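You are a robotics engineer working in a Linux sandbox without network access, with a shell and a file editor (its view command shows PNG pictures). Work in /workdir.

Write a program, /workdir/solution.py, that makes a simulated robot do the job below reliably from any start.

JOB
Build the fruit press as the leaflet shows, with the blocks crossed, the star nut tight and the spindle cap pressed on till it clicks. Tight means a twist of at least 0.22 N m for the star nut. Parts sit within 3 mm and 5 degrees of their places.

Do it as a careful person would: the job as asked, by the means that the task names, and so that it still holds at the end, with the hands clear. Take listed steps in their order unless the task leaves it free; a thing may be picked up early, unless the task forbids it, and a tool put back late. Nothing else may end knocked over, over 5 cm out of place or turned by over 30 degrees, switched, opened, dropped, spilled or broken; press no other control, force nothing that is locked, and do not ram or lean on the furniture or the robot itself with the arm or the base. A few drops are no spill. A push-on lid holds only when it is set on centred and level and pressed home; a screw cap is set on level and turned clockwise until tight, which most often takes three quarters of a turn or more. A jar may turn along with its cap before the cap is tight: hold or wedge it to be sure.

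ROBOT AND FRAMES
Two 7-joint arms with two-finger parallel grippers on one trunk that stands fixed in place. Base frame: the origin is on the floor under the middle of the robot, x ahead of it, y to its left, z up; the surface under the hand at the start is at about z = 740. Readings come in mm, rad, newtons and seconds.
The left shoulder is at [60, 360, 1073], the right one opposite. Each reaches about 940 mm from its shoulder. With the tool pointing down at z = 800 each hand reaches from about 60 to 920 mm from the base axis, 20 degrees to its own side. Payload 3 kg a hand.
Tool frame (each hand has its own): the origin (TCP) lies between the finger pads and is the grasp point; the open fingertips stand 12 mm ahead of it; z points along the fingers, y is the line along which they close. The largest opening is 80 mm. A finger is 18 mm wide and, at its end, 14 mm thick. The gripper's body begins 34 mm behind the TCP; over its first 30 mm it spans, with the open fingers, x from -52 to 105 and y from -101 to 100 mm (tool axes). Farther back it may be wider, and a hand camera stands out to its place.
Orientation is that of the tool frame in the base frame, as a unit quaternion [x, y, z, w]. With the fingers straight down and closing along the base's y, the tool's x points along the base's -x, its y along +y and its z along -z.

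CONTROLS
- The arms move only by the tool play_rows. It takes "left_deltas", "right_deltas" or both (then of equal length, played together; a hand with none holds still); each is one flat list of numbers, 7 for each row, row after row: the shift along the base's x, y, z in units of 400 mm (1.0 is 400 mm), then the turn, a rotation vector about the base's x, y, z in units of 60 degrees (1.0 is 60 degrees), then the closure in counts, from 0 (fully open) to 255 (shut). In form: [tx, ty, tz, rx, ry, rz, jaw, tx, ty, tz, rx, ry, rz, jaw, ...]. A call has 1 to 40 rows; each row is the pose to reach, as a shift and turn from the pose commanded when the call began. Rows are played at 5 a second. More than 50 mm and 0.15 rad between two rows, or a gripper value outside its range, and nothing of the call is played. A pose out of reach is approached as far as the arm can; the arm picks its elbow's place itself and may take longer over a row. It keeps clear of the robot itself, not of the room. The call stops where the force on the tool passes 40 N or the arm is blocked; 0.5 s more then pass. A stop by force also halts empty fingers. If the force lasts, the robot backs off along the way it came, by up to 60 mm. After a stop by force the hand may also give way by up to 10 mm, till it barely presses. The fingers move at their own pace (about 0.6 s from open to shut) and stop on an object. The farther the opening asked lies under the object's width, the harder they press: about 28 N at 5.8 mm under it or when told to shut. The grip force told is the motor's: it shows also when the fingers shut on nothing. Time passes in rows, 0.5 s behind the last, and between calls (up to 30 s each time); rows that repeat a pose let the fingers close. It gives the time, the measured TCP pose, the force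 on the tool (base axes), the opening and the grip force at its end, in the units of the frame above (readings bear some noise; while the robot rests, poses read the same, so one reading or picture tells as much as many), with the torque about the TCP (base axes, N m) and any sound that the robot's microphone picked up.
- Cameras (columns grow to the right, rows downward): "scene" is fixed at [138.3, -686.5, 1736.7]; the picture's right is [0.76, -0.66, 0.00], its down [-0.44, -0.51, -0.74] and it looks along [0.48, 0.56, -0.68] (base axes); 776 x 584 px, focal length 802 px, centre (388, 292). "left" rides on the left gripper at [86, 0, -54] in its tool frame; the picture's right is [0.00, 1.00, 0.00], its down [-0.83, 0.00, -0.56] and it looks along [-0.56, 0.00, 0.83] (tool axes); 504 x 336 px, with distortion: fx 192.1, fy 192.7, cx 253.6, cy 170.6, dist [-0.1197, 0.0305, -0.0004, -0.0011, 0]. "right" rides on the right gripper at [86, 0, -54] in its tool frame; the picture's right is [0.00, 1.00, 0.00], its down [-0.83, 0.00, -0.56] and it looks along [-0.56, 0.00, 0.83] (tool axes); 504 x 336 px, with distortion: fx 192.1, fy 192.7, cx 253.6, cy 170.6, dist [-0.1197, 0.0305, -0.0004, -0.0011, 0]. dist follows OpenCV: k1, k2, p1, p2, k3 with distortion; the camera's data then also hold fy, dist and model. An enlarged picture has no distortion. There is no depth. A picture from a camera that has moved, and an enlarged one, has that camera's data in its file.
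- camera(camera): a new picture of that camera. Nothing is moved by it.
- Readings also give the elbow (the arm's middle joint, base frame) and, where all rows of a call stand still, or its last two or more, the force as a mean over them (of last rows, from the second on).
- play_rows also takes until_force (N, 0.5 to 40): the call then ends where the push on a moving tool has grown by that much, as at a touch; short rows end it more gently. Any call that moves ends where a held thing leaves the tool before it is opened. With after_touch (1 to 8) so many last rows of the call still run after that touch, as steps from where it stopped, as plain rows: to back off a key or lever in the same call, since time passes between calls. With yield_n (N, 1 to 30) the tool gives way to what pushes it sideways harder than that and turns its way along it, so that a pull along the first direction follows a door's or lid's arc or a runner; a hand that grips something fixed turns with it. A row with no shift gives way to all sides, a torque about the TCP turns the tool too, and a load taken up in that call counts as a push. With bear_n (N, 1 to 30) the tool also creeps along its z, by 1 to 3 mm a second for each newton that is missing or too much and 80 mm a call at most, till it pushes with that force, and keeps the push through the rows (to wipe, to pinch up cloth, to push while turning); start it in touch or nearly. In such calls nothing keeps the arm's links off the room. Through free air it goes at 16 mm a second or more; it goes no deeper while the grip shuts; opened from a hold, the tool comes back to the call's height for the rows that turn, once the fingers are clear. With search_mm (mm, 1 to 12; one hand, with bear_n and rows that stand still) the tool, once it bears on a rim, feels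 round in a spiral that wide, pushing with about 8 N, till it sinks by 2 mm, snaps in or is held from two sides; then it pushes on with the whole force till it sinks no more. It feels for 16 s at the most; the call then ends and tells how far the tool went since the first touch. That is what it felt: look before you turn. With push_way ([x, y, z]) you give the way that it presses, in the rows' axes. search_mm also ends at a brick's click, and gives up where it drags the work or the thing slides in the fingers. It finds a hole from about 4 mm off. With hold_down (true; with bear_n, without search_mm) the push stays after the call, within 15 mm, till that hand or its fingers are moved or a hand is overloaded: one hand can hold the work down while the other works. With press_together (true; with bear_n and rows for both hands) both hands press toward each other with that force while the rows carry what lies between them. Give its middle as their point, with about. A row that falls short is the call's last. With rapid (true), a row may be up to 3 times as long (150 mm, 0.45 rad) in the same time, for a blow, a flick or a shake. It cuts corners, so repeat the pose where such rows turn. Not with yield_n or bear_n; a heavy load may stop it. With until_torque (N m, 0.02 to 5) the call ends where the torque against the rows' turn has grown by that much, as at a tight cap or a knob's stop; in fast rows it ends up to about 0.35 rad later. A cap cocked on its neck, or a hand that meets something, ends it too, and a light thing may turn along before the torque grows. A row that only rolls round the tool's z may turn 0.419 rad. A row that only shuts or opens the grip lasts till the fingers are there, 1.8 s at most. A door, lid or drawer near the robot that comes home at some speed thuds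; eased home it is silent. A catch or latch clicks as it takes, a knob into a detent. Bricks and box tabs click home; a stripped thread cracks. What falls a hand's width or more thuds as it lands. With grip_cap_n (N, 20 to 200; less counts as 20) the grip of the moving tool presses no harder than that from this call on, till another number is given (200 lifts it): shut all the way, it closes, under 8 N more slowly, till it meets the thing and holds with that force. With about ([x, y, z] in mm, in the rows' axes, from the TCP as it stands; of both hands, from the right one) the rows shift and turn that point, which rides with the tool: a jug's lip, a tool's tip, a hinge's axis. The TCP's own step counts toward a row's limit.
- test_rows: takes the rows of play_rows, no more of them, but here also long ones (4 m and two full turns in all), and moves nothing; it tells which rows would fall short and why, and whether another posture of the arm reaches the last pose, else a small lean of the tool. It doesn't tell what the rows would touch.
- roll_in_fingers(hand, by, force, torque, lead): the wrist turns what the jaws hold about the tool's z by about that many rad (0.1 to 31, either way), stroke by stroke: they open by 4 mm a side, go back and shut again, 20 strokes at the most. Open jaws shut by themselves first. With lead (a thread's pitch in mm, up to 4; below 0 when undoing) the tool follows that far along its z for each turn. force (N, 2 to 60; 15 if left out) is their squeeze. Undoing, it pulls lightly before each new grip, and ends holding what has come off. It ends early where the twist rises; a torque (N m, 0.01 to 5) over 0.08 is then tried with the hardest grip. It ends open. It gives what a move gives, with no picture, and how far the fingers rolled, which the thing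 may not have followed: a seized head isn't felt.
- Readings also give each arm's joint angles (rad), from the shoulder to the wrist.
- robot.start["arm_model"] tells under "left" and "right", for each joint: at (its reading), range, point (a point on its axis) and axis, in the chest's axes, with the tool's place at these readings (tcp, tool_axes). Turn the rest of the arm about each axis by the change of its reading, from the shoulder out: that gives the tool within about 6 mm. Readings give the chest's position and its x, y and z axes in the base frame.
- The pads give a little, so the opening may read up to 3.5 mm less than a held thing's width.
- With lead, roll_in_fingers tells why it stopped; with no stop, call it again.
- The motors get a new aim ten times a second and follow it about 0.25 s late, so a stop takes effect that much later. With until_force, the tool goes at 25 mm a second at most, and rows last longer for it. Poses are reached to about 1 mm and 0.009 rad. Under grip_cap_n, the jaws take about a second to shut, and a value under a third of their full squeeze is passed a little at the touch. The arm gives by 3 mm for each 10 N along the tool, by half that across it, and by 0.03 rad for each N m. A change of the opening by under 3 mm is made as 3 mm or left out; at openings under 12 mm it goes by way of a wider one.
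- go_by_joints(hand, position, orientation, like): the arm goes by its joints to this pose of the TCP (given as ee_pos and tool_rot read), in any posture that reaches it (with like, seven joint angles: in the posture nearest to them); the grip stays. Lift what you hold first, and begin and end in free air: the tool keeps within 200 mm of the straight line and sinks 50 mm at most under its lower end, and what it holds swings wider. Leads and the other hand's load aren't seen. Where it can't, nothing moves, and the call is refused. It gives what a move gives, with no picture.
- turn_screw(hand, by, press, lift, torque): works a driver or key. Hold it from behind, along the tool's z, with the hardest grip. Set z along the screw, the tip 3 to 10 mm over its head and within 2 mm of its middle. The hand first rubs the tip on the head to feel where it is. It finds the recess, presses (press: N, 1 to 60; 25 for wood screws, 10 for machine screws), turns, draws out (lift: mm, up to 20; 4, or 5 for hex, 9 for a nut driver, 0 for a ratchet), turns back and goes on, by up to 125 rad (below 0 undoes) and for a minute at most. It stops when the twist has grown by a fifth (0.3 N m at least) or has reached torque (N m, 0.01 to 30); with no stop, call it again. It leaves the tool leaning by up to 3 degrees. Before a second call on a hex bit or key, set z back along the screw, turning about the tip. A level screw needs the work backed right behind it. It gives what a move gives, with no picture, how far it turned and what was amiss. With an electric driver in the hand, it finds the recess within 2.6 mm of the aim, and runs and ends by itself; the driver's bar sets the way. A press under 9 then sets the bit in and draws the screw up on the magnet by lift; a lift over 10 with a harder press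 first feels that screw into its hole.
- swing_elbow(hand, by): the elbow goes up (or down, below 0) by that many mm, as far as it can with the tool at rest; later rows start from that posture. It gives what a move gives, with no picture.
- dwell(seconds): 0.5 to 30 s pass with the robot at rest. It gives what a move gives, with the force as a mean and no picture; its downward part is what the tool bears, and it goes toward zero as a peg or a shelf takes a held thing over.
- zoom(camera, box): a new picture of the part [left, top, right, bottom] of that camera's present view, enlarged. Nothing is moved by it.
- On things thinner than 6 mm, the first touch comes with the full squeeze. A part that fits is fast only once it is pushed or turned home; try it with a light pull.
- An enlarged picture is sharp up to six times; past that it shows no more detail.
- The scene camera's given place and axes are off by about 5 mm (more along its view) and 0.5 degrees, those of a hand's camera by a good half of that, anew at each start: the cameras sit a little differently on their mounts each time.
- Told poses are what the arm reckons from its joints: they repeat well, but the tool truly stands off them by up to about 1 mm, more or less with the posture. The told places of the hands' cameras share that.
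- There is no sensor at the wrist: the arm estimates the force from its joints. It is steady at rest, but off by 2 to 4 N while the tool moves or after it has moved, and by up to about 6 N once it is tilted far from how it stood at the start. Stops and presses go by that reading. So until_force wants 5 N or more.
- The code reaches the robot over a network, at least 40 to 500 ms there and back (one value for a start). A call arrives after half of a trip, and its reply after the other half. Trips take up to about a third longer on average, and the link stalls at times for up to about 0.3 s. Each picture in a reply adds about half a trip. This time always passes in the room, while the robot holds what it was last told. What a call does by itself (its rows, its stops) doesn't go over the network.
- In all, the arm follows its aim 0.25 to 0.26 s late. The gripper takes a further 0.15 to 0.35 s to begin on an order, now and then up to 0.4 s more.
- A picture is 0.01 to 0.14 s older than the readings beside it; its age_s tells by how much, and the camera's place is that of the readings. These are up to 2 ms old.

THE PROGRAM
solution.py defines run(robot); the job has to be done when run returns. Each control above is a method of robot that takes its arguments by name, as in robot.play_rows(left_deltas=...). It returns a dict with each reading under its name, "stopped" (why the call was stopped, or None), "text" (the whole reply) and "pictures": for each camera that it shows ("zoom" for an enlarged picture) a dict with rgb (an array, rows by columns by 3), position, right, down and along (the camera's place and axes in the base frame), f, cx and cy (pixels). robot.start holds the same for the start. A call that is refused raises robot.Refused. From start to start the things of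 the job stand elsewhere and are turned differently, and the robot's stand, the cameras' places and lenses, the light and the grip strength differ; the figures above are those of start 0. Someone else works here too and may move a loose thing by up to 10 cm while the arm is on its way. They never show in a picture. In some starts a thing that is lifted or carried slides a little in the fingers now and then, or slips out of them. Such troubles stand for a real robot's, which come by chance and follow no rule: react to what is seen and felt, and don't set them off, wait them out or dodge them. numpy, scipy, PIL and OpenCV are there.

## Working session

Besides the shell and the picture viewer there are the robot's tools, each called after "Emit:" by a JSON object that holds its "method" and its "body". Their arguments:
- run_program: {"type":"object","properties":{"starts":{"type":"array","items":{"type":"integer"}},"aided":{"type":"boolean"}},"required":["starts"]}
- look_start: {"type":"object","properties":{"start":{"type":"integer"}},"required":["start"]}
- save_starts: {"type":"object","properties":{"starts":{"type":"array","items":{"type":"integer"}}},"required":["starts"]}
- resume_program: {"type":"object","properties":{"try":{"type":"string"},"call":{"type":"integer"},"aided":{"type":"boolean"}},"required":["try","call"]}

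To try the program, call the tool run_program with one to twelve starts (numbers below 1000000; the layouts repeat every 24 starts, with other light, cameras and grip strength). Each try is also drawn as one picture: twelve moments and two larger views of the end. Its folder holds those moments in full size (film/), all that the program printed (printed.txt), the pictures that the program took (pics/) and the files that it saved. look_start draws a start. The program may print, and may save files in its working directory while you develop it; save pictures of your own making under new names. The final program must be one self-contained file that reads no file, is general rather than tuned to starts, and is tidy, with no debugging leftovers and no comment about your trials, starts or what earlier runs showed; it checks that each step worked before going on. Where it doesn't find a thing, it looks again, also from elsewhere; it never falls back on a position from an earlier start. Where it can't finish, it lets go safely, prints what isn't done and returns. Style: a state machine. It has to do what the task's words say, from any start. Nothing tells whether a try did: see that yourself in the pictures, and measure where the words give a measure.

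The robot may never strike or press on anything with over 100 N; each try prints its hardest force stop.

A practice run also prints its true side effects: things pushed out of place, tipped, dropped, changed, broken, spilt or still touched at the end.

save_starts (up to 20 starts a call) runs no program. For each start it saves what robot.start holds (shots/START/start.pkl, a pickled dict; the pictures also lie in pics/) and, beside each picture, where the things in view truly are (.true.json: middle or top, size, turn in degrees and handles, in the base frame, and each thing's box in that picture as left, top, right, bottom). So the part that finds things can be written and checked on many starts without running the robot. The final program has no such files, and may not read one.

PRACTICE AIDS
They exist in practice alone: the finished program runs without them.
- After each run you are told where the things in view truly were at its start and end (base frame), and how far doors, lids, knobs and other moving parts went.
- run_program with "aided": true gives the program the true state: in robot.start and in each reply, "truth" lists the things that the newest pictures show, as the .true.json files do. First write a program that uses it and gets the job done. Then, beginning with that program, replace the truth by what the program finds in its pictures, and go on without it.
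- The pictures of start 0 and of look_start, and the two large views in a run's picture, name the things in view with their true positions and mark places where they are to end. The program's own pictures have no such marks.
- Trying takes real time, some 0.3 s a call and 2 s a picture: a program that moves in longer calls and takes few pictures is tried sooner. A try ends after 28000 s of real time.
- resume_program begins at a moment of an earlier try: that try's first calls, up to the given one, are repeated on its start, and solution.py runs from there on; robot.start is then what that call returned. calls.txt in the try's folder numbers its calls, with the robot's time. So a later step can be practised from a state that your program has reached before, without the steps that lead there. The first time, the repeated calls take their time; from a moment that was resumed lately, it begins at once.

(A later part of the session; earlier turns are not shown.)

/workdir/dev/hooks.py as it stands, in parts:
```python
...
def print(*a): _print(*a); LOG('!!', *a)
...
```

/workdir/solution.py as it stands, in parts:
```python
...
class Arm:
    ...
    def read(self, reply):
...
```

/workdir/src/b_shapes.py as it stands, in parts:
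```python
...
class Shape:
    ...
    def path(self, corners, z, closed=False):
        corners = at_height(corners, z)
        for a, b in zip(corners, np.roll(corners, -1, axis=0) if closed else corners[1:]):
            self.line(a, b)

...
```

Emit:
{"method": "run_program", "body": {"starts": [120,121,122,123,124,125,126,127,128,129]}}

```text
start 120: the program ran to its end; ended at 1490 s after 771 calls; force stops 0; side effects: none; picture: runs/044_start120/film.png
truly, at the start (base frame, mm): fruit press frame middle [744.0, 92.0, 833.0], turned -83.0 degrees; press stave middle [820.0, 490.0, 790.0], turned 0.0 degrees; press stave middle [820.0, 440.0, 790.0], turned 0.0 degrees; press stave middle [820.0, 390.0, 790.0], turned 0.0 degrees; press stave middle [820.0, 340.0, 790.0], turned 0.0 degrees; press stave middle [820.0, 290.0, 790.0], turned 0.0 degrees; press stave middle [745.0, 490.0, 790.0], turned 0.0 degrees; press stave middle [745.0, 440.0, 790.0], turned 0.0 degrees; press stave middle [745.0, 390.0, 790.0], turned 0.0 degrees; press stave middle [745.0, 340.0, 790.0], turned 0.0 degrees; press stave middle [745.0, 290.0, 790.0], turned 0.0 degrees; drain plate middle [800.0, -113.0, 753.0], turned -90.0 degrees; half plate middle [829.0, -240.0, 767.0], turned -90.0 degrees; press block middle [700.0, -113.0, 753.0], turned -90.0 degrees; half plate middle [749.0, -240.0, 767.0], turned -90.0 degrees; press block middle [635.0, -113.0, 753.0], turned -90.0 degrees
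truly, at the end (base frame, mm): fruit press frame middle [629.0, 83.0, 833.0], turned -82.0 degrees; press stave middle [662.0, 133.0, 840.0], turned -28.0 degrees; press stave middle [585.0, 59.0, 840.0], turned 116.0 degrees; press stave middle [643.0, 28.0, 840.0], turned 7.0 degrees; press stave middle [580.0, 93.0, 840.0], turned 80.0 degrees; press stave middle [690.0, 73.0, 840.0], turned 80.0 degrees; press stave middle [686.0, 107.0, 840.0], turned 116.0 degrees; press stave middle [608.0, 35.0, 840.0], turned -28.0 degrees; press stave middle [628.0, 139.0, 840.0], turned 7.0 degrees; press stave middle [597.0, 124.0, 840.0], turned 44.0 degrees; press stave middle [674.0, 43.0, 840.0], turned 44.0 degrees; drain plate middle [636.0, 83.0, 809.0], turned -93.0 degrees; half plate middle [660.0, 86.0, 827.0], turned -83.0 degrees; press block middle [635.0, 83.0, 859.0], turned 7.0 degrees; half plate middle [611.0, 81.0, 827.0], turned 98.0 degrees; press block middle [636.0, 83.0, 877.0], turned 97.0 degrees
pick: the half plate doesn't show where it was
examine: the half plate is not there
The fruit press is built.

start 121: the program ran to its end; ended at 1673 s after 782 calls; force stops 0; side effects: none; picture: runs/044_start121/film.png
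truly, at the start (base frame, mm): fruit press frame middle [735.0, 118.0, 833.0], turned -66.0 degrees; press stave middle [808.0, 486.0, 790.0], turned -3.0 degrees; press stave middle [805.0, 436.0, 790.0], turned -3.0 degrees; press stave middle [802.0, 386.0, 790.0], turned -3.0 degrees; press stave middle [799.0, 336.0, 790.0], turned -3.0 degrees; press stave middle [797.0, 286.0, 790.0], turned -3.0 degrees; press stave middle [733.0, 490.0, 790.0], turned -3.0 degrees; press stave middle [730.0, 440.0, 790.0], turned -3.0 degrees; press stave middle [727.0, 390.0, 790.0], turned -3.0 degrees; press stave middle [724.0, 341.0, 790.0], turned -3.0 degrees; press stave middle [722.0, 291.0, 790.0], turned -3.0 degrees; drain plate middle [804.0, -110.0, 753.0], turned -88.0 degrees; half plate middle [839.0, -235.0, 767.0], turned -88.0 degrees; press block middle [705.0, -114.0, 753.0], turned -88.0 degrees; half plate middle [759.0, -239.0, 767.0], turned -88.0 degrees; press block middle [640.0, -117.0, 753.0], turned -88.0 degrees
truly, at the end (base frame, mm): fruit press frame middle [627.0, 106.0, 833.0], turned -66.0 degrees; press stave middle [674.0, 145.0, 840.0], turned 132.0 degrees; press stave middle [621.0, 54.0, 840.0], turned -12.0 degrees; press stave middle [689.0, 114.0, 840.0], turned 96.0 degrees; press stave middle [655.0, 58.0, 840.0], turned 24.0 degrees; press stave middle [584.0, 136.0, 840.0], turned 60.0 degrees; press stave middle [590.0, 71.0, 840.0], turned 132.0 degrees; press stave middle [645.0, 163.0, 840.0], turned -12.0 degrees; press stave middle [577.0, 102.0, 840.0], turned 96.0 degrees; press stave middle [610.0, 160.0, 840.0], turned 24.0 degrees; press stave middle [681.0, 80.0, 840.0], turned 60.0 degrees; drain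 plate middle [633.0, 109.0, 809.0], turned -84.0 degrees; half plate middle [655.0, 118.0, 827.0], turned -66.0 degrees; press block middle [632.0, 108.0, 859.0], turned 24.0 degrees; half plate middle [610.0, 100.0, 827.0], turned 114.0 degrees; press block middle [634.0, 108.0, 877.0], turned 113.0 degrees
pick: the block doesn't show where it was
examine: the block is not there
pick: the star nut doesn't show where it was
The fruit press is built.

start 122: the program ran to its end; ended at 1307 s after 739 calls; force stops 0; side effects: none; picture: runs/044_start122/film.png
truly, at the start (base frame, mm): fruit press frame middle [740.0, -16.0, 833.0], turned -102.0 degrees; press stave middle [793.0, 348.0, 790.0], turned 3.0 degrees; press stave middle [795.0, 298.0, 790.0], turned 3.0 degrees; press stave middle [798.0, 248.0, 790.0], turned 3.0 degrees; press stave middle [800.0, 198.0, 790.0], turned 3.0 degrees; press stave middle [803.0, 148.0, 790.0], turned 3.0 degrees; press stave middle [718.0, 344.0, 790.0], turned 3.0 degrees; press stave middle [720.0, 294.0, 790.0], turned 3.0 degrees; press stave middle [723.0, 244.0, 790.0], turned 3.0 degrees; press stave middle [726.0, 195.0, 790.0], turned 3.0 degrees; press stave middle [728.0, 145.0, 790.0], turned 3.0 degrees; drain plate middle [794.0, -249.0, 753.0], turned -85.0 degrees; half plate middle [835.0, -373.0, 767.0], turned -85.0 degrees; press block middle [695.0, -258.0, 753.0], turned -85.0 degrees; half plate middle [755.0, -380.0, 767.0], turned -85.0 degrees; press block middle [630.0, -264.0, 753.0], turned -85.0 degrees
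truly, at the end (base frame, mm): fruit press frame middle [631.0, -45.0, 833.0], turned -101.0 degrees; press stave middle [692.0, -39.0, 840.0], turned -83.0 degrees; press stave middle [686.0, -73.0, 840.0], turned -119.0 degrees; press stave middle [647.0, 8.0, 840.0], turned -10.0 degrees; press stave middle [626.0, -102.0, 840.0], turned -11.0 degrees; press stave middle [660.0, -97.0, 840.0], turned 25.0 degrees; press stave middle [582.0, -54.0, 840.0], turned 97.0 degrees; press stave middle [596.0, -84.0, 840.0], turned -47.0 degrees; press stave middle [587.0, -20.0, 840.0], turned 61.0 degrees; press stave middle [613.0, 4.0, 840.0], turned 25.0 degrees; press stave middle [677.0, -8.0, 840.0], turned -47.0 degrees; drain plate middle [636.0, -47.0, 809.0], turned -96.0 degrees; half plate middle [661.0, -51.0, 827.0], turned -101.0 degrees; press block middle [637.0, -47.0, 877.0], turned 79.0 degrees; half plate middle [614.0, -42.0, 827.0], turned 79.0 degrees; press block middle [636.0, -46.0, 859.0], turned -11.0 degrees
The fruit press is built.

start 123: the program ran to its end; ended at 2116 s after 984 calls; force stops 0; side effects: none; picture: runs/044_start123/film.png
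truly, at the start (base frame, mm): fruit press frame middle [726.0, -52.0, 833.0], turned -92.0 degrees; press stave middle [820.0, 340.0, 790.0], turned 0.0 degrees; press stave middle [820.0, 290.0, 790.0], turned 0.0 degrees; press stave middle [820.0, 240.0, 790.0], turned 0.0 degrees; press stave middle [820.0, 190.0, 790.0], turned 0.0 degrees; press stave middle [820.0, 140.0, 790.0], turned 0.0 degrees; press stave middle [745.0, 340.0, 790.0], turned 0.0 degrees; press stave middle [745.0, 290.0, 790.0], turned 0.0 degrees; press stave middle [745.0, 240.0, 790.0], turned 0.0 degrees; press stave middle [745.0, 190.0, 790.0], turned 0.0 degrees; press stave middle [745.0, 140.0, 790.0], turned 0.0 degrees; drain plate middle [809.0, -257.0, 753.0], turned -94.0 degrees; half plate middle [830.0, -386.0, 767.0], turned -94.0 degrees; press block middle [709.0, -251.0, 753.0], turned -94.0 degrees; half plate middle [751.0, -381.0, 767.0], turned -94.0 degrees; press block middle [645.0, -247.0, 753.0], turned -94.0 degrees
truly, at the end (base frame, mm): fruit press frame middle [629.0, -34.0, 833.0], turned -91.0 degrees; press stave middle [688.0, -18.0, 840.0], turned -73.0 degrees; press stave middle [687.0, -52.0, 840.0], turned -109.0 degrees; press stave middle [602.0, -78.0, 840.0], turned -37.0 degrees; press stave middle [633.0, -90.0, 840.0], turned -1.0 degrees; press stave middle [603.0, 12.0, 840.0], turned 35.0 degrees; press stave middle [581.0, -50.0, 840.0], turned 107.0 degrees; press stave middle [668.0, 11.0, 840.0], turned -37.0 degrees; press stave middle [636.0, 23.0, 840.0], turned -1.0 degrees; press stave middle [582.0, -15.0, 840.0], turned 71.0 degrees; press stave middle [667.0, -80.0, 840.0], turned 35.0 degrees; drain plate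 middle [635.0, -34.0, 809.0], turned -95.0 degrees; half plate middle [659.0, -34.0, 827.0], turned -91.0 degrees; press block middle [634.0, -34.0, 859.0], turned -1.0 degrees; half plate middle [611.0, -32.0, 827.0], turned 89.0 degrees; press block middle [635.0, -34.0, 877.0], turned -92.0 degrees
pick: the left arm stopped on its way: stopped in row 5 (left hand): the held thing left the tool; the commanded pose is now the measured one
pick: the left arm stopped on its way: stopped in row 5 (left hand): the held thing left the tool; the commanded pose is now the measured one
pick: the spindle cap lies otherwise than it seemed
insert: the left arm stopped on its way: stopped in row 6 (left hand): the held thing left the tool; the commanded pose is now the measured one
The fruit press is built.

start 124: the program ran to its end; ended at 1383 s after 745 calls; force stops 0; side effects: none; picture: runs/044_start124/film.png
truly, at the start (base frame, mm): fruit press frame middle [726.0, 108.0, 833.0], turned -92.0 degrees; press stave middle [820.0, 490.0, 790.0], turned 0.0 degrees; press stave middle [820.0, 440.0, 790.0], turned 0.0 degrees; press stave middle [820.0, 390.0, 790.0], turned 0.0 degrees; press stave middle [820.0, 340.0, 790.0], turned 0.0 degrees; press stave middle [820.0, 290.0, 790.0], turned 0.0 degrees; press stave middle [745.0, 490.0, 790.0], turned 0.0 degrees; press stave middle [745.0, 440.0, 790.0], turned 0.0 degrees; press stave middle [745.0, 390.0, 790.0], turned 0.0 degrees; press stave middle [745.0, 340.0, 790.0], turned 0.0 degrees; press stave middle [745.0, 290.0, 790.0], turned 0.0 degrees; drain plate middle [791.0, -105.0, 753.0], turned -84.0 degrees; half plate middle [834.0, -228.0, 767.0], turned -84.0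 degrees; press block middle [692.0, -116.0, 753.0], turned -84.0 degrees; half plate middle [755.0, -237.0, 767.0], turned -84.0 degrees; press block middle [627.0, -123.0, 753.0], turned -84.0 degrees
truly, at the end (base frame, mm): fruit press frame middle [628.0, 71.0, 833.0], turned -92.0 degrees; press stave middle [668.0, 116.0, 840.0], turned -38.0 degrees; press stave middle [636.0, 127.0, 840.0], turned -2.0 degrees; press stave middle [632.0, 15.0, 840.0], turned -1.0 degrees; press stave middle [581.0, 89.0, 840.0], turned 70.0 degrees; press stave middle [602.0, 117.0, 840.0], turned 34.0 degrees; press stave middle [687.0, 86.0, 840.0], turned 106.0 degrees; press stave middle [600.0, 27.0, 840.0], turned -38.0 degrees; press stave middle [580.0, 55.0, 840.0], turned 107.0 degrees; press stave middle [687.0, 51.0, 840.0], turned 71.0 degrees; press stave middle [665.0, 24.0, 840.0], turned 35.0 degrees; drain plate middle [634.0, 70.0, 809.0], turned -105.0 degrees; half plate middle [658.0, 70.0, 827.0], turned -92.0 degrees; press block middle [634.0, 71.0, 859.0], turned -2.0 degrees; half plate middle [610.0, 73.0, 827.0], turned 88.0 degrees; press block middle [634.0, 71.0, 877.0], turned -92.0 degrees
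The fruit press is built.

start 125: the program ran to its end; ended at 1418 s after 681 calls; force stops 0; side effects: none; picture: runs/044_start125/film.png
truly, at the start (base frame, mm): fruit press frame middle [745.0, -32.0, 833.0], turned -94.0 degrees; press stave middle [820.0, 340.0, 790.0], turned 0.0 degrees; press stave middle [820.0, 290.0, 790.0], turned 0.0 degrees; press stave middle [820.0, 240.0, 790.0], turned 0.0 degrees; press stave middle [820.0, 190.0, 790.0], turned 0.0 degrees; press stave middle [820.0, 140.0, 790.0], turned 0.0 degrees; press stave middle [745.0, 340.0, 790.0], turned 0.0 degrees; press stave middle [745.0, 290.0, 790.0], turned 0.0 degrees; press stave middle [745.0, 240.0, 790.0], turned 0.0 degrees; press stave middle [745.0, 190.0, 790.0], turned 0.0 degrees; press stave middle [745.0, 140.0, 790.0], turned 0.0 degrees; drain plate middle [805.0, -261.0, 753.0], turned -88.0 degrees; half plate middle [840.0, -387.0, 767.0], turned -88.0 degrees; press block middle [705.0, -265.0, 753.0], turned -88.0 degrees; half plate middle [760.0, -390.0, 767.0], turned -88.0 degrees; press block middle [640.0, -268.0, 753.0], turned -88.0 degrees
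truly, at the end (base frame, mm): fruit press frame middle [635.0, -42.0, 833.0], turned -94.0 degrees; press stave middle [695.0, -28.0, 840.0], turned -77.0 degrees; press stave middle [693.0, -63.0, 840.0], turned -112.0 degrees; press stave middle [605.0, -85.0, 840.0], turned -40.0 degrees; press stave middle [637.0, -97.0, 840.0], turned -4.0 degrees; press stave middle [612.0, 5.0, 840.0], turned 32.0 degrees; press stave middle [587.0, -56.0, 840.0], turned 103.0 degrees; press stave middle [677.0, 1.0, 840.0], turned -40.0 degrees; press stave middle [645.0, 14.0, 840.0], turned -4.0 degrees; press stave middle [590.0, -21.0, 840.0], turned 67.0 degrees; press stave middle [670.0, -90.0, 840.0], turned 32.0 degrees; drain plate middle [641.0, -42.0, 809.0], turned -102.0 degrees; half plate middle [665.0, -44.0, 827.0], turned -94.0 degrees; press block middle [642.0, -42.0, 859.0], turned 176.0 degrees; half plate middle [617.0, -40.0, 827.0], turned 86.0 degrees; press block middle [642.0, -42.0, 877.0], turned -94.0 degrees
The fruit press is built.

start 126: the program ran to its end; ended at 1649 s after 812 calls; force stops 0; side effects: none; picture: runs/044_start126/film.png
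truly, at the start (base frame, mm): fruit press frame middle [749.0, 178.0, 833.0], turned -74.0 degrees; press stave middle [820.0, 540.0, 790.0], turned 0.0 degrees; press stave middle [820.0, 490.0, 790.0], turned 0.0 degrees; press stave middle [820.0, 440.0, 790.0], turned 0.0 degrees; press stave middle [820.0, 390.0, 790.0], turned 0.0 degrees; press stave middle [820.0, 340.0, 790.0], turned 0.0 degrees; press stave middle [745.0, 540.0, 790.0], turned 0.0 degrees; press stave middle [745.0, 490.0, 790.0], turned 0.0 degrees; press stave middle [745.0, 440.0, 790.0], turned 0.0 degrees; press stave middle [745.0, 390.0, 790.0], turned 0.0 degrees; press stave middle [745.0, 340.0, 790.0], turned 0.0 degrees; drain plate middle [815.0, -37.0, 753.0], turned -92.0 degrees; half plate middle [840.0, -165.0, 767.0], turned -92.0 degrees; press block middle [715.0, -34.0, 753.0], turned -92.0 degrees; half plate middle [760.0, -162.0, 767.0], turned -92.0 degrees; press block middle [650.0, -32.0, 753.0], turned -92.0 degrees
truly, at the end (base frame, mm): fruit press frame middle [641.0, 161.0, 833.0], turned -74.0 degrees; press stave middle [667.0, 215.0, 840.0], turned -20.0 degrees; press stave middle [600.0, 131.0, 840.0], turned 123.0 degrees; press stave middle [703.0, 159.0, 840.0], turned 87.0 degrees; press stave middle [591.0, 164.0, 840.0], turned 87.0 degrees; press stave middle [602.0, 197.0, 840.0], turned 51.0 degrees; press stave middle [693.0, 193.0, 840.0], turned 123.0 degrees; press stave middle [627.0, 110.0, 840.0], turned -21.0 degrees; press stave middle [632.0, 216.0, 840.0], turned 15.0 degrees; press stave middle [662.0, 108.0, 840.0], turned 15.0 degrees; press stave middle [690.0, 127.0, 840.0], turned 51.0 degrees; drain plate middle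 [647.0, 162.0, 809.0], turned -106.0 degrees; half plate middle [671.0, 168.0, 827.0], turned -75.0 degrees; press block middle [647.0, 162.0, 877.0], turned -75.0 degrees; half plate middle [624.0, 155.0, 827.0], turned 106.0 degrees; press block middle [648.0, 161.0, 859.0], turned -165.0 degrees
pick: the right arm stopped on its way: stopped in row 5 (right hand): the held thing left the tool; the commanded pose is now the measured one
pick: the star nut doesn't show where it was
examine: the star nut is not there
The fruit press is built.

start 127: the program ran to its end; ended at 1388 s after 716 calls; force stops 0; side effects: none; picture: runs/044_start127/film.png
truly, at the start (base frame, mm): fruit press frame middle [735.0, 60.0, 833.0], turned -90.0 degrees; press stave middle [820.0, 440.0, 790.0], turned 0.0 degrees; press stave middle [820.0, 390.0, 790.0], turned 0.0 degrees; press stave middle [820.0, 340.0, 790.0], turned 0.0 degrees; press stave middle [820.0, 290.0, 790.0], turned 0.0 degrees; press stave middle [820.0, 240.0, 790.0], turned 0.0 degrees; press stave middle [745.0, 440.0, 790.0], turned 0.0 degrees; press stave middle [745.0, 390.0, 790.0], turned 0.0 degrees; press stave middle [745.0, 340.0, 790.0], turned 0.0 degrees; press stave middle [745.0, 290.0, 790.0], turned 0.0 degrees; press stave middle [745.0, 240.0, 790.0], turned 0.0 degrees; drain plate middle [801.0, -148.0, 753.0], turned -90.0 degrees; half plate middle [830.0, -275.0, 767.0], turned -90.0 degrees; press block middle [701.0, -148.0, 753.0], turned -90.0 degrees; half plate middle [750.0, -275.0, 767.0], turned -90.0 degrees; press block middle [636.0, -148.0, 753.0], turned -90.0 degrees
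truly, at the end (base frame, mm): fruit press frame middle [619.0, 44.0, 833.0], turned -91.0 degrees; press stave middle [658.0, 89.0, 840.0], turned -37.0 degrees; press stave middle [625.0, 100.0, 840.0], turned -1.0 degrees; press stave middle [571.0, 27.0, 840.0], turned 107.0 degrees; press stave middle [571.0, 62.0, 840.0], turned 71.0 degrees; press stave middle [592.0, 90.0, 840.0], turned 35.0 degrees; press stave middle [678.0, 60.0, 840.0], turned 107.0 degrees; press stave middle [591.0, 0.0, 840.0], turned -37.0 degrees; press stave middle [623.0, -12.0, 840.0], turned -1.0 degrees; press stave middle [677.0, 26.0, 840.0], turned 71.0 degrees; press stave middle [656.0, -1.0, 840.0], turned 35.0 degrees; drain plate middle [625.0, 44.0, 809.0], turned -100.0 degrees; half plate middle [649.0, 44.0, 827.0], turned -91.0 degrees; press block middle [624.0, 45.0, 877.0], turned 89.0 degrees; half plate middle [600.0, 45.0, 827.0], turned 89.0 degrees; press block middle [624.0, 45.0, 859.0], turned -1.0 degrees
The fruit press is built.

start 128: the program ran to its end; ended at 1485 s after 730 calls; force stops 0; side effects: none; picture: runs/044_start128/film.png
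truly, at the start (base frame, mm): fruit press frame middle [747.0, 46.0, 833.0], turned -77.0 degrees; press stave middle [819.0, 436.0, 790.0], turned -1.0 degrees; press stave middle [818.0, 386.0, 790.0], turned -1.0 degrees; press stave middle [818.0, 336.0, 790.0], turned -1.0 degrees; press stave middle [818.0, 286.0, 790.0], turned -1.0 degrees; press stave middle [817.0, 236.0, 790.0], turned -1.0 degrees; press stave middle [744.0, 436.0, 790.0], turned -1.0 degrees; press stave middle [743.0, 386.0, 790.0], turned -1.0 degrees; press stave middle [743.0, 336.0, 790.0], turned -1.0 degrees; press stave middle [743.0, 286.0, 790.0], turned -1.0 degrees; press stave middle [742.0, 236.0, 790.0], turned -1.0 degrees; drain plate middle [810.0, -162.0, 753.0], turned -92.0 degrees; half plate middle [834.0, -290.0, 767.0], turned -92.0 degrees; press block middle [710.0, -158.0, 753.0], turned -92.0 degrees; half plate middle [754.0, -287.0, 767.0], turned -92.0 degrees; press block middle [645.0, -156.0, 753.0], turned -92.0 degrees
truly, at the end (base frame, mm): fruit press frame middle [639.0, 54.0, 833.0], turned -77.0 degrees; press stave middle [597.0, 27.0, 840.0], turned 120.0 degrees; press stave middle [667.0, 107.0, 840.0], turned -24.0 degrees; press stave middle [623.0, 4.0, 840.0], turned -24.0 degrees; press stave middle [589.0, 61.0, 840.0], turned 84.0 degrees; press stave middle [603.0, 92.0, 840.0], turned 48.0 degrees; press stave middle [693.0, 84.0, 840.0], turned 121.0 degrees; press stave middle [701.0, 51.0, 840.0], turned -96.0 degrees; press stave middle [633.0, 110.0, 840.0], turned 13.0 degrees; press stave middle [657.0, 1.0, 840.0], turned 12.0 degrees; press stave middle [687.0, 18.0, 840.0], turned 48.0 degrees; drain plate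 middle [646.0, 55.0, 809.0], turned -100.0 degrees; half plate middle [670.0, 61.0, 827.0], turned -77.0 degrees; press block middle [646.0, 55.0, 859.0], turned 12.0 degrees; half plate middle [622.0, 51.0, 827.0], turned 102.0 degrees; press block middle [646.0, 55.0, 877.0], turned 103.0 degrees
The fruit press is built.

start 129: the program ran to its end; ended at 1691 s after 853 calls; force stops 0; side effects: none; picture: runs/044_start129/film.png
truly, at the start (base frame, mm): fruit press frame middle [727.0, -44.0, 833.0], turned -92.0 degrees; press stave middle [820.0, 340.0, 790.0], turned 0.0 degrees; press stave middle [820.0, 290.0, 790.0], turned 0.0 degrees; press stave middle [820.0, 240.0, 790.0], turned 0.0 degrees; press stave middle [820.0, 190.0, 790.0], turned 0.0 degrees; press stave middle [820.0, 140.0, 790.0], turned 0.0 degrees; press stave middle [745.0, 340.0, 790.0], turned 0.0 degrees; press stave middle [745.0, 290.0, 790.0], turned 0.0 degrees; press stave middle [745.0, 240.0, 790.0], turned 0.0 degrees; press stave middle [745.0, 190.0, 790.0], turned 0.0 degrees; press stave middle [745.0, 140.0, 790.0], turned 0.0 degrees; drain plate middle [800.0, -263.0, 753.0], turned -90.0 degrees; half plate middle [829.0, -390.0, 767.0], turned -90.0 degrees; press block middle [700.0, -263.0, 753.0], turned -90.0 degrees; half plate middle [749.0, -390.0, 767.0], turned -90.0 degrees; press block middle [635.0, -263.0, 753.0], turned -90.0 degrees
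truly, at the end (base frame, mm): fruit press frame middle [632.0, -44.0, 833.0], turned -92.0 degrees; press stave middle [692.0, -29.0, 840.0], turned 107.0 degrees; press stave middle [691.0, -63.0, 840.0], turned -110.0 degrees; press stave middle [603.0, -87.0, 840.0], turned -38.0 degrees; press stave middle [636.0, -100.0, 840.0], turned -2.0 degrees; press stave middle [606.0, 2.0, 840.0], turned 34.0 degrees; press stave middle [584.0, -60.0, 840.0], turned 104.0 degrees; press stave middle [672.0, 0.0, 840.0], turned -39.0 degrees; press stave middle [640.0, 12.0, 840.0], turned -2.0 degrees; press stave middle [585.0, -25.0, 840.0], turned 70.0 degrees; press stave middle [669.0, -91.0, 840.0], turned 34.0 degrees; drain plate middle [637.0, -44.0, 809.0], turned -102.0 degrees; half plate middle [663.0, -44.0, 827.0], turned -92.0 degrees; press block middle [637.0, -43.0, 859.0], turned -3.0 degrees; half plate middle [614.0, -43.0, 827.0], turned 88.0 degrees; press block middle [638.0, -43.0, 877.0], turned -93.0 degrees
The fruit press is built.
```

```bash
cd /workdir; ls -d runs/044_*; ls runs/044_start120 runs/044_start120/pics | tail -30; cat dev/t1.py; sed -n 1,60p dev/lib.py; python3 -c "import ast;ast.parse(open('solution.py').read());print('ok')"; wc -l solution.py; ls -la solution.py
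```

```text
runs/044_start120
runs/044_start121
runs/044_start122
runs/044_start123
runs/044_start124
runs/044_start125
runs/044_start126
runs/044_start127
runs/044_start128
runs/044_start129
685_zoom.json
685_zoom.png
698_zoom.json
698_zoom.png
712_zoom.json
712_zoom.png
725_zoom.json
725_zoom.png
738_zoom.json
738_zoom.png
752_zoom.json
752_zoom.png
768_zoom.json
768_zoom.png
783_zoom.json
783_zoom.png
801_zoom.json
801_zoom.png
803_zoom.json
803_zoom.png
805_zoom.json
805_zoom.png
812_zoom.json
812_zoom.png
815_zoom.json
815_zoom.png
822_zoom.json
822_zoom.png
824_zoom.json
824_zoom.png
from lib import *
fs=sorted(glob.glob('/workdir/runs/%s/pics/*_zoom.png'%sys.argv[1]),key=lambda f:int(os.path.basename(f).split('_')[0]))
fs=[f for f in fs if int(sys.argv[2])<=int(os.path.basename(f).split('_')[0])<=int(sys.argv[3])][::int(sys.argv[4]) if len(sys.argv)>4 else 1]
ims=[]
for f in fs:
    im=cv2.resize(cv2.imread(f),(300,200),interpolation=cv2.INTER_AREA);cv2.putText(im,os.path.basename(f).split('_')[0],(3,18),0,.6,(0,255,0),2);ims.append(im)
tile(ims,6)
import pickle,sys,time,glob,os
for _f in sorted(glob.glob('/workdir/src/*.py')): exec(compile(open(_f).read(),_f,'exec'))
np.set_printoptions(suppress=True,linewidth=200,precision=2)
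def P(T): return '(%.1f %.1f %.1f y%.1f)'%(*place_of(T),np.degrees(yaw_of(T)))
def V(run,n): return View(*pickle.load(open(glob.glob(f'/workdir/runs/{run}*/ov/{n:04d}.pkl')[0],'rb')))
def overlay(v,items,sc=2):
    im=cv2.resize(np.ascontiguousarray(v.picture['rgb'][...,::-1]),(504*sc,336*sc),interpolation=cv2.INTER_CUBIC);f=np.array([504*sc/v.image.shape[1],336*sc/v.image.shape[0]])
    for sh,T,scr in items:
        for p in v.pixels(apply(T,v.edges_of(sh,T,scr)[0])): cv2.circle(im,tuple(np.round(((p+.5)*f-.5)*16).astype(int)),14,(255,0,255),-1,cv2.LINE_AA,4)
    return im
def tile(ims,cols):
    ims=list(ims)
    while len(ims)%cols: ims.append(ims[0]*0)
    cv2.imwrite('/workdir/dev/m.png',np.vstack([np.hstack(ims[i:i+cols]) for i in range(0,len(ims),cols)]))
def dims(make,p0,obs,round_=False):
    """fit sizes with the height fixed; obs: (view,pose,screens)"""
    p=np.array(p0,float);poses=[o[1] for o in obs]
    for it in range(4):
        sh=make(*p);J=[];R=[];W=[];n=len(p)
        for i,(v,_,scr) in enumerate(obs):
            T=poses[i]=v.fit(sh,poses[i],shift(*place_of(poses[i])),(3,3,1e-3,1e-5,1e-5,1e-5 if round_ else .05),scr,(4,3,2)).pose
            eye=apply(inv(T),place_of(v.camera));pts,tan=sh.edges(eye);ok=~sh.hides(pts,eye)&v.sees(apply(T,pts),scr)
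            px=v.pixels(apply(T,pts[ok]));ways=v.ways(pts[ok],tan[ok],T);ac=turned(ways,PI/2);off,st=v.nearest_edges(px,ways,3)
            j=np.zeros((len(px),n+2*len(obs)))
            for k in range(n):
                q=make(*(p+1e-3*np.eye(n)[k])).edges(eye)[0]
                if len(q)==len(pts): j[:,k]=((v.pixels(apply(T,q[ok]))-px)*ac).sum(1)/1e-3
            for k in range(2): j[:,n+2*i+k]=((v.pixels(apply(T,pts[ok])+1e-3*np.eye(3)[k])-px)*ac).sum(1)/1e-3
            J.append(j);R.append(off);W.append(np.minimum(st/15,1)/(1+(off/1.2)**2))
        J,R,W=np.vstack(J),np.hstack(R),np.hstack(W)
        p+=np.linalg.solve(J.T@(J*W[:,None])+2*np.eye(J.shape[1]),J.T@(W*R))[:n]
    return p
def B(run,call=None,state=''):
    """the builder as it was saved"""
    d=glob.glob(f'/workdir/runs/{run}' if run.endswith('/') else f'/workdir/runs/{run}*')[0]
    f=sorted(glob.glob(d+'/st/%s_%s*.pkl'%('%04d'%call if call is not None else '[0-9]*',state)))[-1]
    t={}
    for n,v in globals().items():
        if isinstance(v,(type,Shape)): t['g:'+n]=v
        if isinstance(v,Kind):
            t['k:'+n]=v;t['s:'+n]=v.shape
            for i,g in enumerate(v.grips+v.shifting_grips): t['p:%s:%d'%(n,i)]=g
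    for i,s in enumerate(STEPS): t['t:%d'%i]=s
    for s in State: t['e:'+s.name]=s
    t['w']=WRENCH;t['robot']=None
    for s,l in pickle.load(open(d+'/st/lens.pkl','rb')).items(): t['lens:'+s]=l
    class Up(pickle.Unpickler):
        def persistent_load(self,k): return t.get(k)
    b=Up(open(f,'rb')).load();b.bench.room=b.bench.room.astype(float);b.bench.__dict__.setdefault('vanished',[]);[x.__dict__.setdefault('shunned',[]) for x in b.bench.things()]
    return b
ok
2231 solution.py
-rw-r--r-- 1 agent agent 114450 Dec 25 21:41 solution.py
```

```bash
cd /workdir; python3 - <<'E'
import cv2,glob,os,numpy as np
ims=[]
for s in range(120,130):
    fs=sorted(glob.glob(f'runs/044_start{s}/pics/*_zoom.png'),key=lambda f:int(os.path.basename(f).split('_')[0]))
    im=cv2.resize(cv2.imread(fs[-1]),(504,336),interpolation=cv2.INTER_AREA);cv2.putText(im,str(s),(3,22),0,.8,(0,255,0),2);ims.append(im)
while len(ims)%4: ims.append(ims[0]*0)
cv2.imwrite('dev/m.png',np.vstack([np.hstack(ims[i:i+4]) for i in range(0,len(ims),4)]))
E
ls runs/044_start120 runs/044_start120/film; ls runs | tail -25; tail -n 4 runs/044_start12*/printed.txt
```

```text
runs/044_start120:
calls.txt
film
film.png
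pics
printed.txt
solution.py

runs/044_start120/film:
00_0s.png
01_37s.png
02_101s.png
03_160s.png
04_237s.png
05_328s.png
06_535s.png
07_733s.png
08_904s.png
09_1056s.png
10_1301s.png
11_1490s.png
041_start99
042_start106
042_start107
042_start109
042_start110
042_start111
042_start112
042_start113
042_start114
042_start115
042_start117
042_start118
042_start119
043_start109
043_start117
044_start120
044_start121
044_start122
044_start123
044_start124
044_start125
044_start126
044_start127
044_start128
044_start129
==> runs/044_start120/printed.txt <==
pick: the half plate doesn't show where it was
examine: the half plate is not there
The fruit press is built.

==> runs/044_start121/printed.txt <==
pick: the block doesn't show where it was
examine: the block is not there
pick: the star nut doesn't show where it was
The fruit press is built.

==> runs/044_start122/printed.txt <==
The fruit press is built.

==> runs/044_start123/printed.txt <==
pick: the left arm stopped on its way: stopped in row 5 (left hand): the held thing left the tool; the commanded pose is now the measured one
pick: the spindle cap lies otherwise than it seemed
insert: the left arm stopped on its way: stopped in row 6 (left hand): the held thing left the tool; the commanded pose is now the measured one
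The fruit press is built.

==> runs/044_start124/printed.txt <==
The fruit press is built.

==> runs/044_start125/printed.txt <==
The fruit press is built.

==> runs/044_start126/printed.txt <==
pick: the right arm stopped on its way: stopped in row 5 (right hand): the held thing left the tool; the commanded pose is now the measured one
pick: the star nut doesn't show where it was
examine: the star nut is not there
The fruit press is built.

==> runs/044_start127/printed.txt <==
The fruit press is built.

==> runs/044_start128/printed.txt <==
The fruit press is built.

==> runs/044_start129/printed.txt <==
The fruit press is built.
```

View /workdir/dev/m.png

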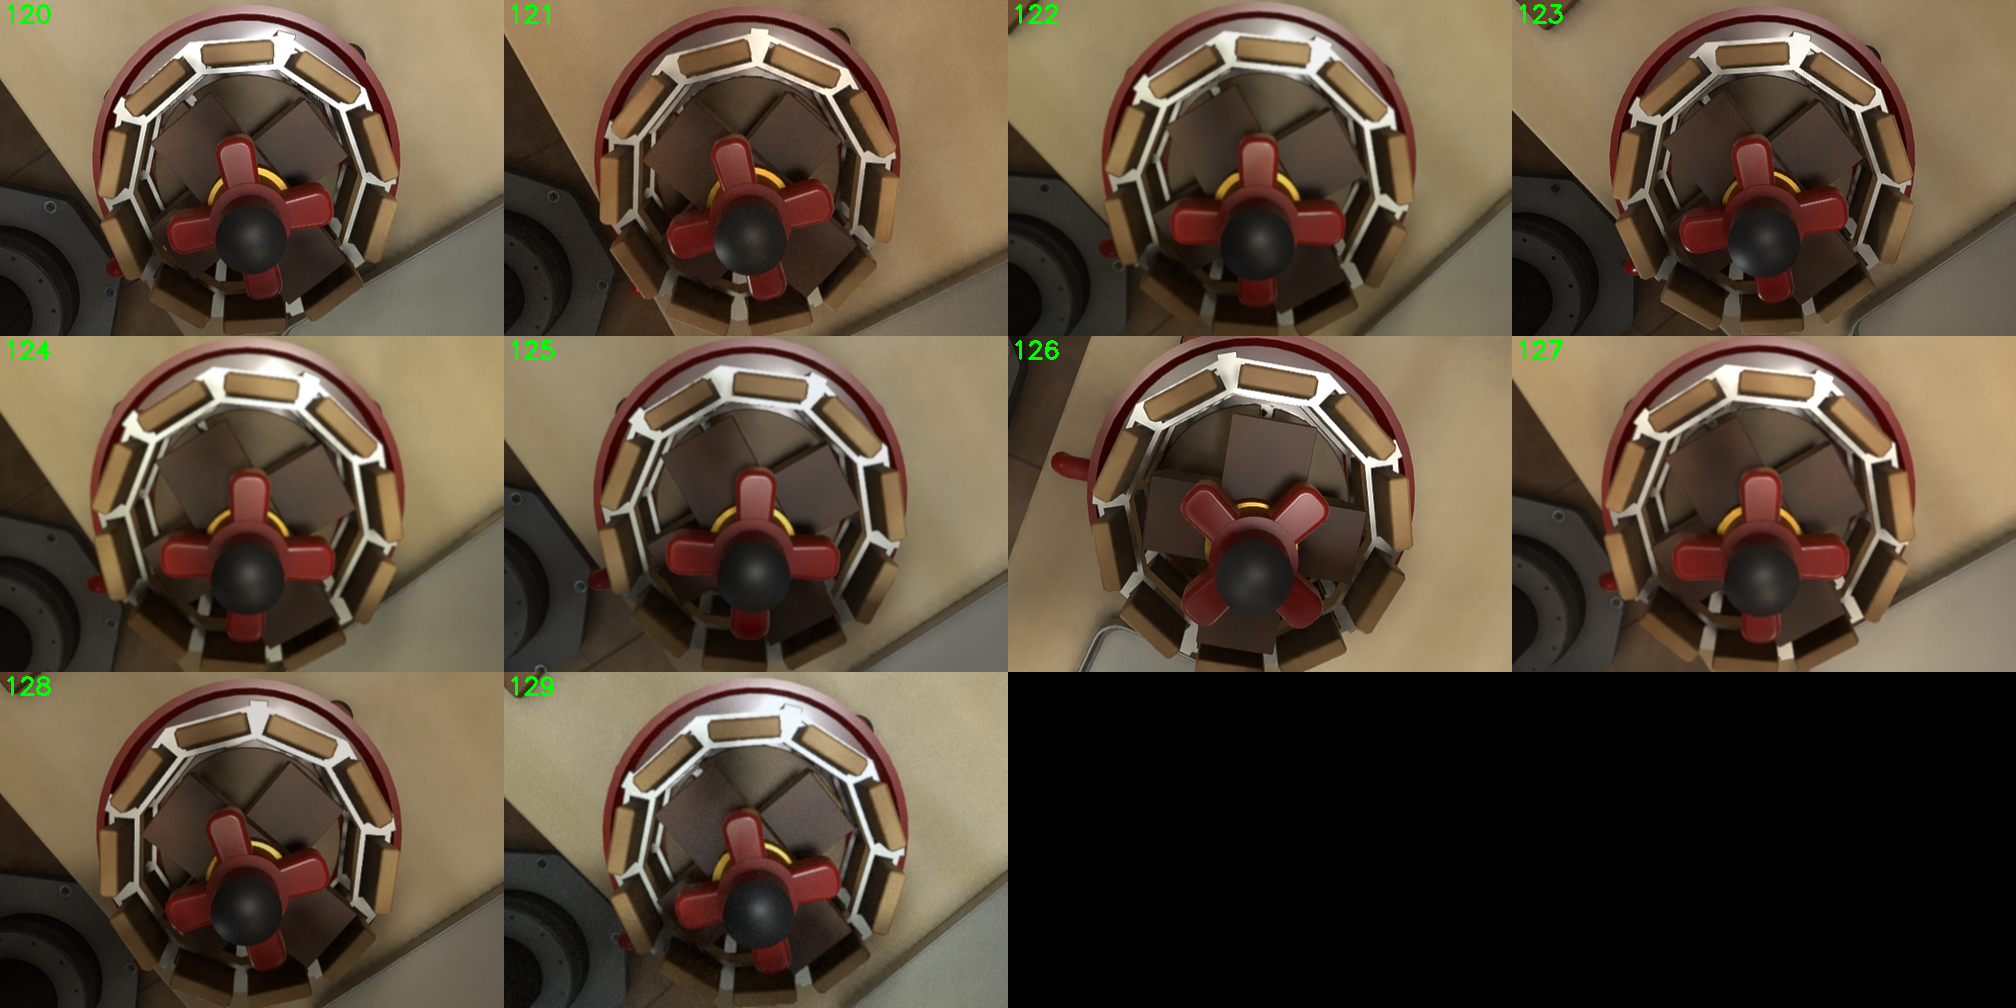

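```bash
cd /workdir; for s in $(seq 120 129); do cmp solution.py runs/044_start$s/solution.py && echo "$s same; left-tool: $(grep -c 'left the tool' runs/044_start$s/printed.txt) lines: $(wc -l < runs/044_start$s/printed.txt)"; done; for s in 120 121 123 126; do echo == $s; cat runs/044_start$s/printed.txt; done; tail -n 25 runs/044_start123/calls.txt | cut -c1-200; grep -n -i "snap\|click" solution.py | head -20; grep -n "TIGHT\|0\.36" solution.py | head; grep -n "open(\|pickle\|truth" solution.py | head
```

```text
120 same; left-tool: 0 lines: 3
121 same; left-tool: 0 lines: 4
122 same; left-tool: 0 lines: 1
123 same; left-tool: 3 lines: 5
124 same; left-tool: 0 lines: 1
125 same; left-tool: 0 lines: 1
126 same; left-tool: 1 lines: 4
127 same; left-tool: 0 lines: 1
128 same; left-tool: 0 lines: 1
129 same; left-tool: 0 lines: 1
== 120
pick: the half plate doesn't show where it was
examine: the half plate is not there
The fruit press is built.
== 121
pick: the block doesn't show where it was
examine: the block is not there
pick: the star nut doesn't show where it was
The fruit press is built.
== 123
pick: the left arm stopped on its way: stopped in row 5 (left hand): the held thing left the tool; the commanded pose is now the measured one
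pick: the left arm stopped on its way: stopped in row 5 (left hand): the held thing left the tool; the commanded pose is now the measured one
pick: the spindle cap lies otherwise than it seemed
insert: the left arm stopped on its way: stopped in row 6 (left hand): the held thing left the tool; the commanded pose is now the measured one
The fruit press is built.
== 126
pick: the right arm stopped on its way: stopped in row 5 (right hand): the held thing left the tool; the commanded pose is now the measured one
pick: the star nut doesn't show where it was
examine: the star nut is not there
The fruit press is built.
960 2074.5 s play_rows
961 2074.8 s zoom
962 2077.3 s play_rows
963 2077.6 s zoom
964 2079.5 s play_rows
965 2081.3 s play_rows
966 2083.4 s play_rows
967 2085.8 s play_rows
968 2086.2 s zoom
969 2089.0 s play_rows
970 2089.4 s zoom
971 2092.4 s play_rows
972 2093.8 s play_rows
973 2095.5 s play_rows
974 2096.8 s play_rows
975 2098.2 s play_rows
976 2098.6 s zoom
977 2100.4 s play_rows
978 2100.8 s zoom
979 2102.9 s play_rows
980 2105.8 s go_by_joints
981 2108.3 s play_rows
982 2110.6 s play_rows
983 2113.1 s play_rows
984 2115.3 s play_rows
1188:        self.tight = self.clicked = False
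1682:        undone += ["the star nut is not tight"] * (not bench.tight) + ["the cap has not clicked"] * (not bench.clicked)
2162:        """Pushes the cap down on the spindle, harder each time, till it clicks."""
2165:            self.bench.clicked = "snap" in arm.heard or "click" in arm.heard
2166:            if self.bench.clicked:
2171:        raise Trouble("the cap doesn't click")
1630:    TIGHTEN = auto()
1851:            return State.TIGHTEN
2135:        bench.tight = twist - arm.torque[2] > 0.36 and nut.seat[2, 3] < NUT_HOME + 2.5
```

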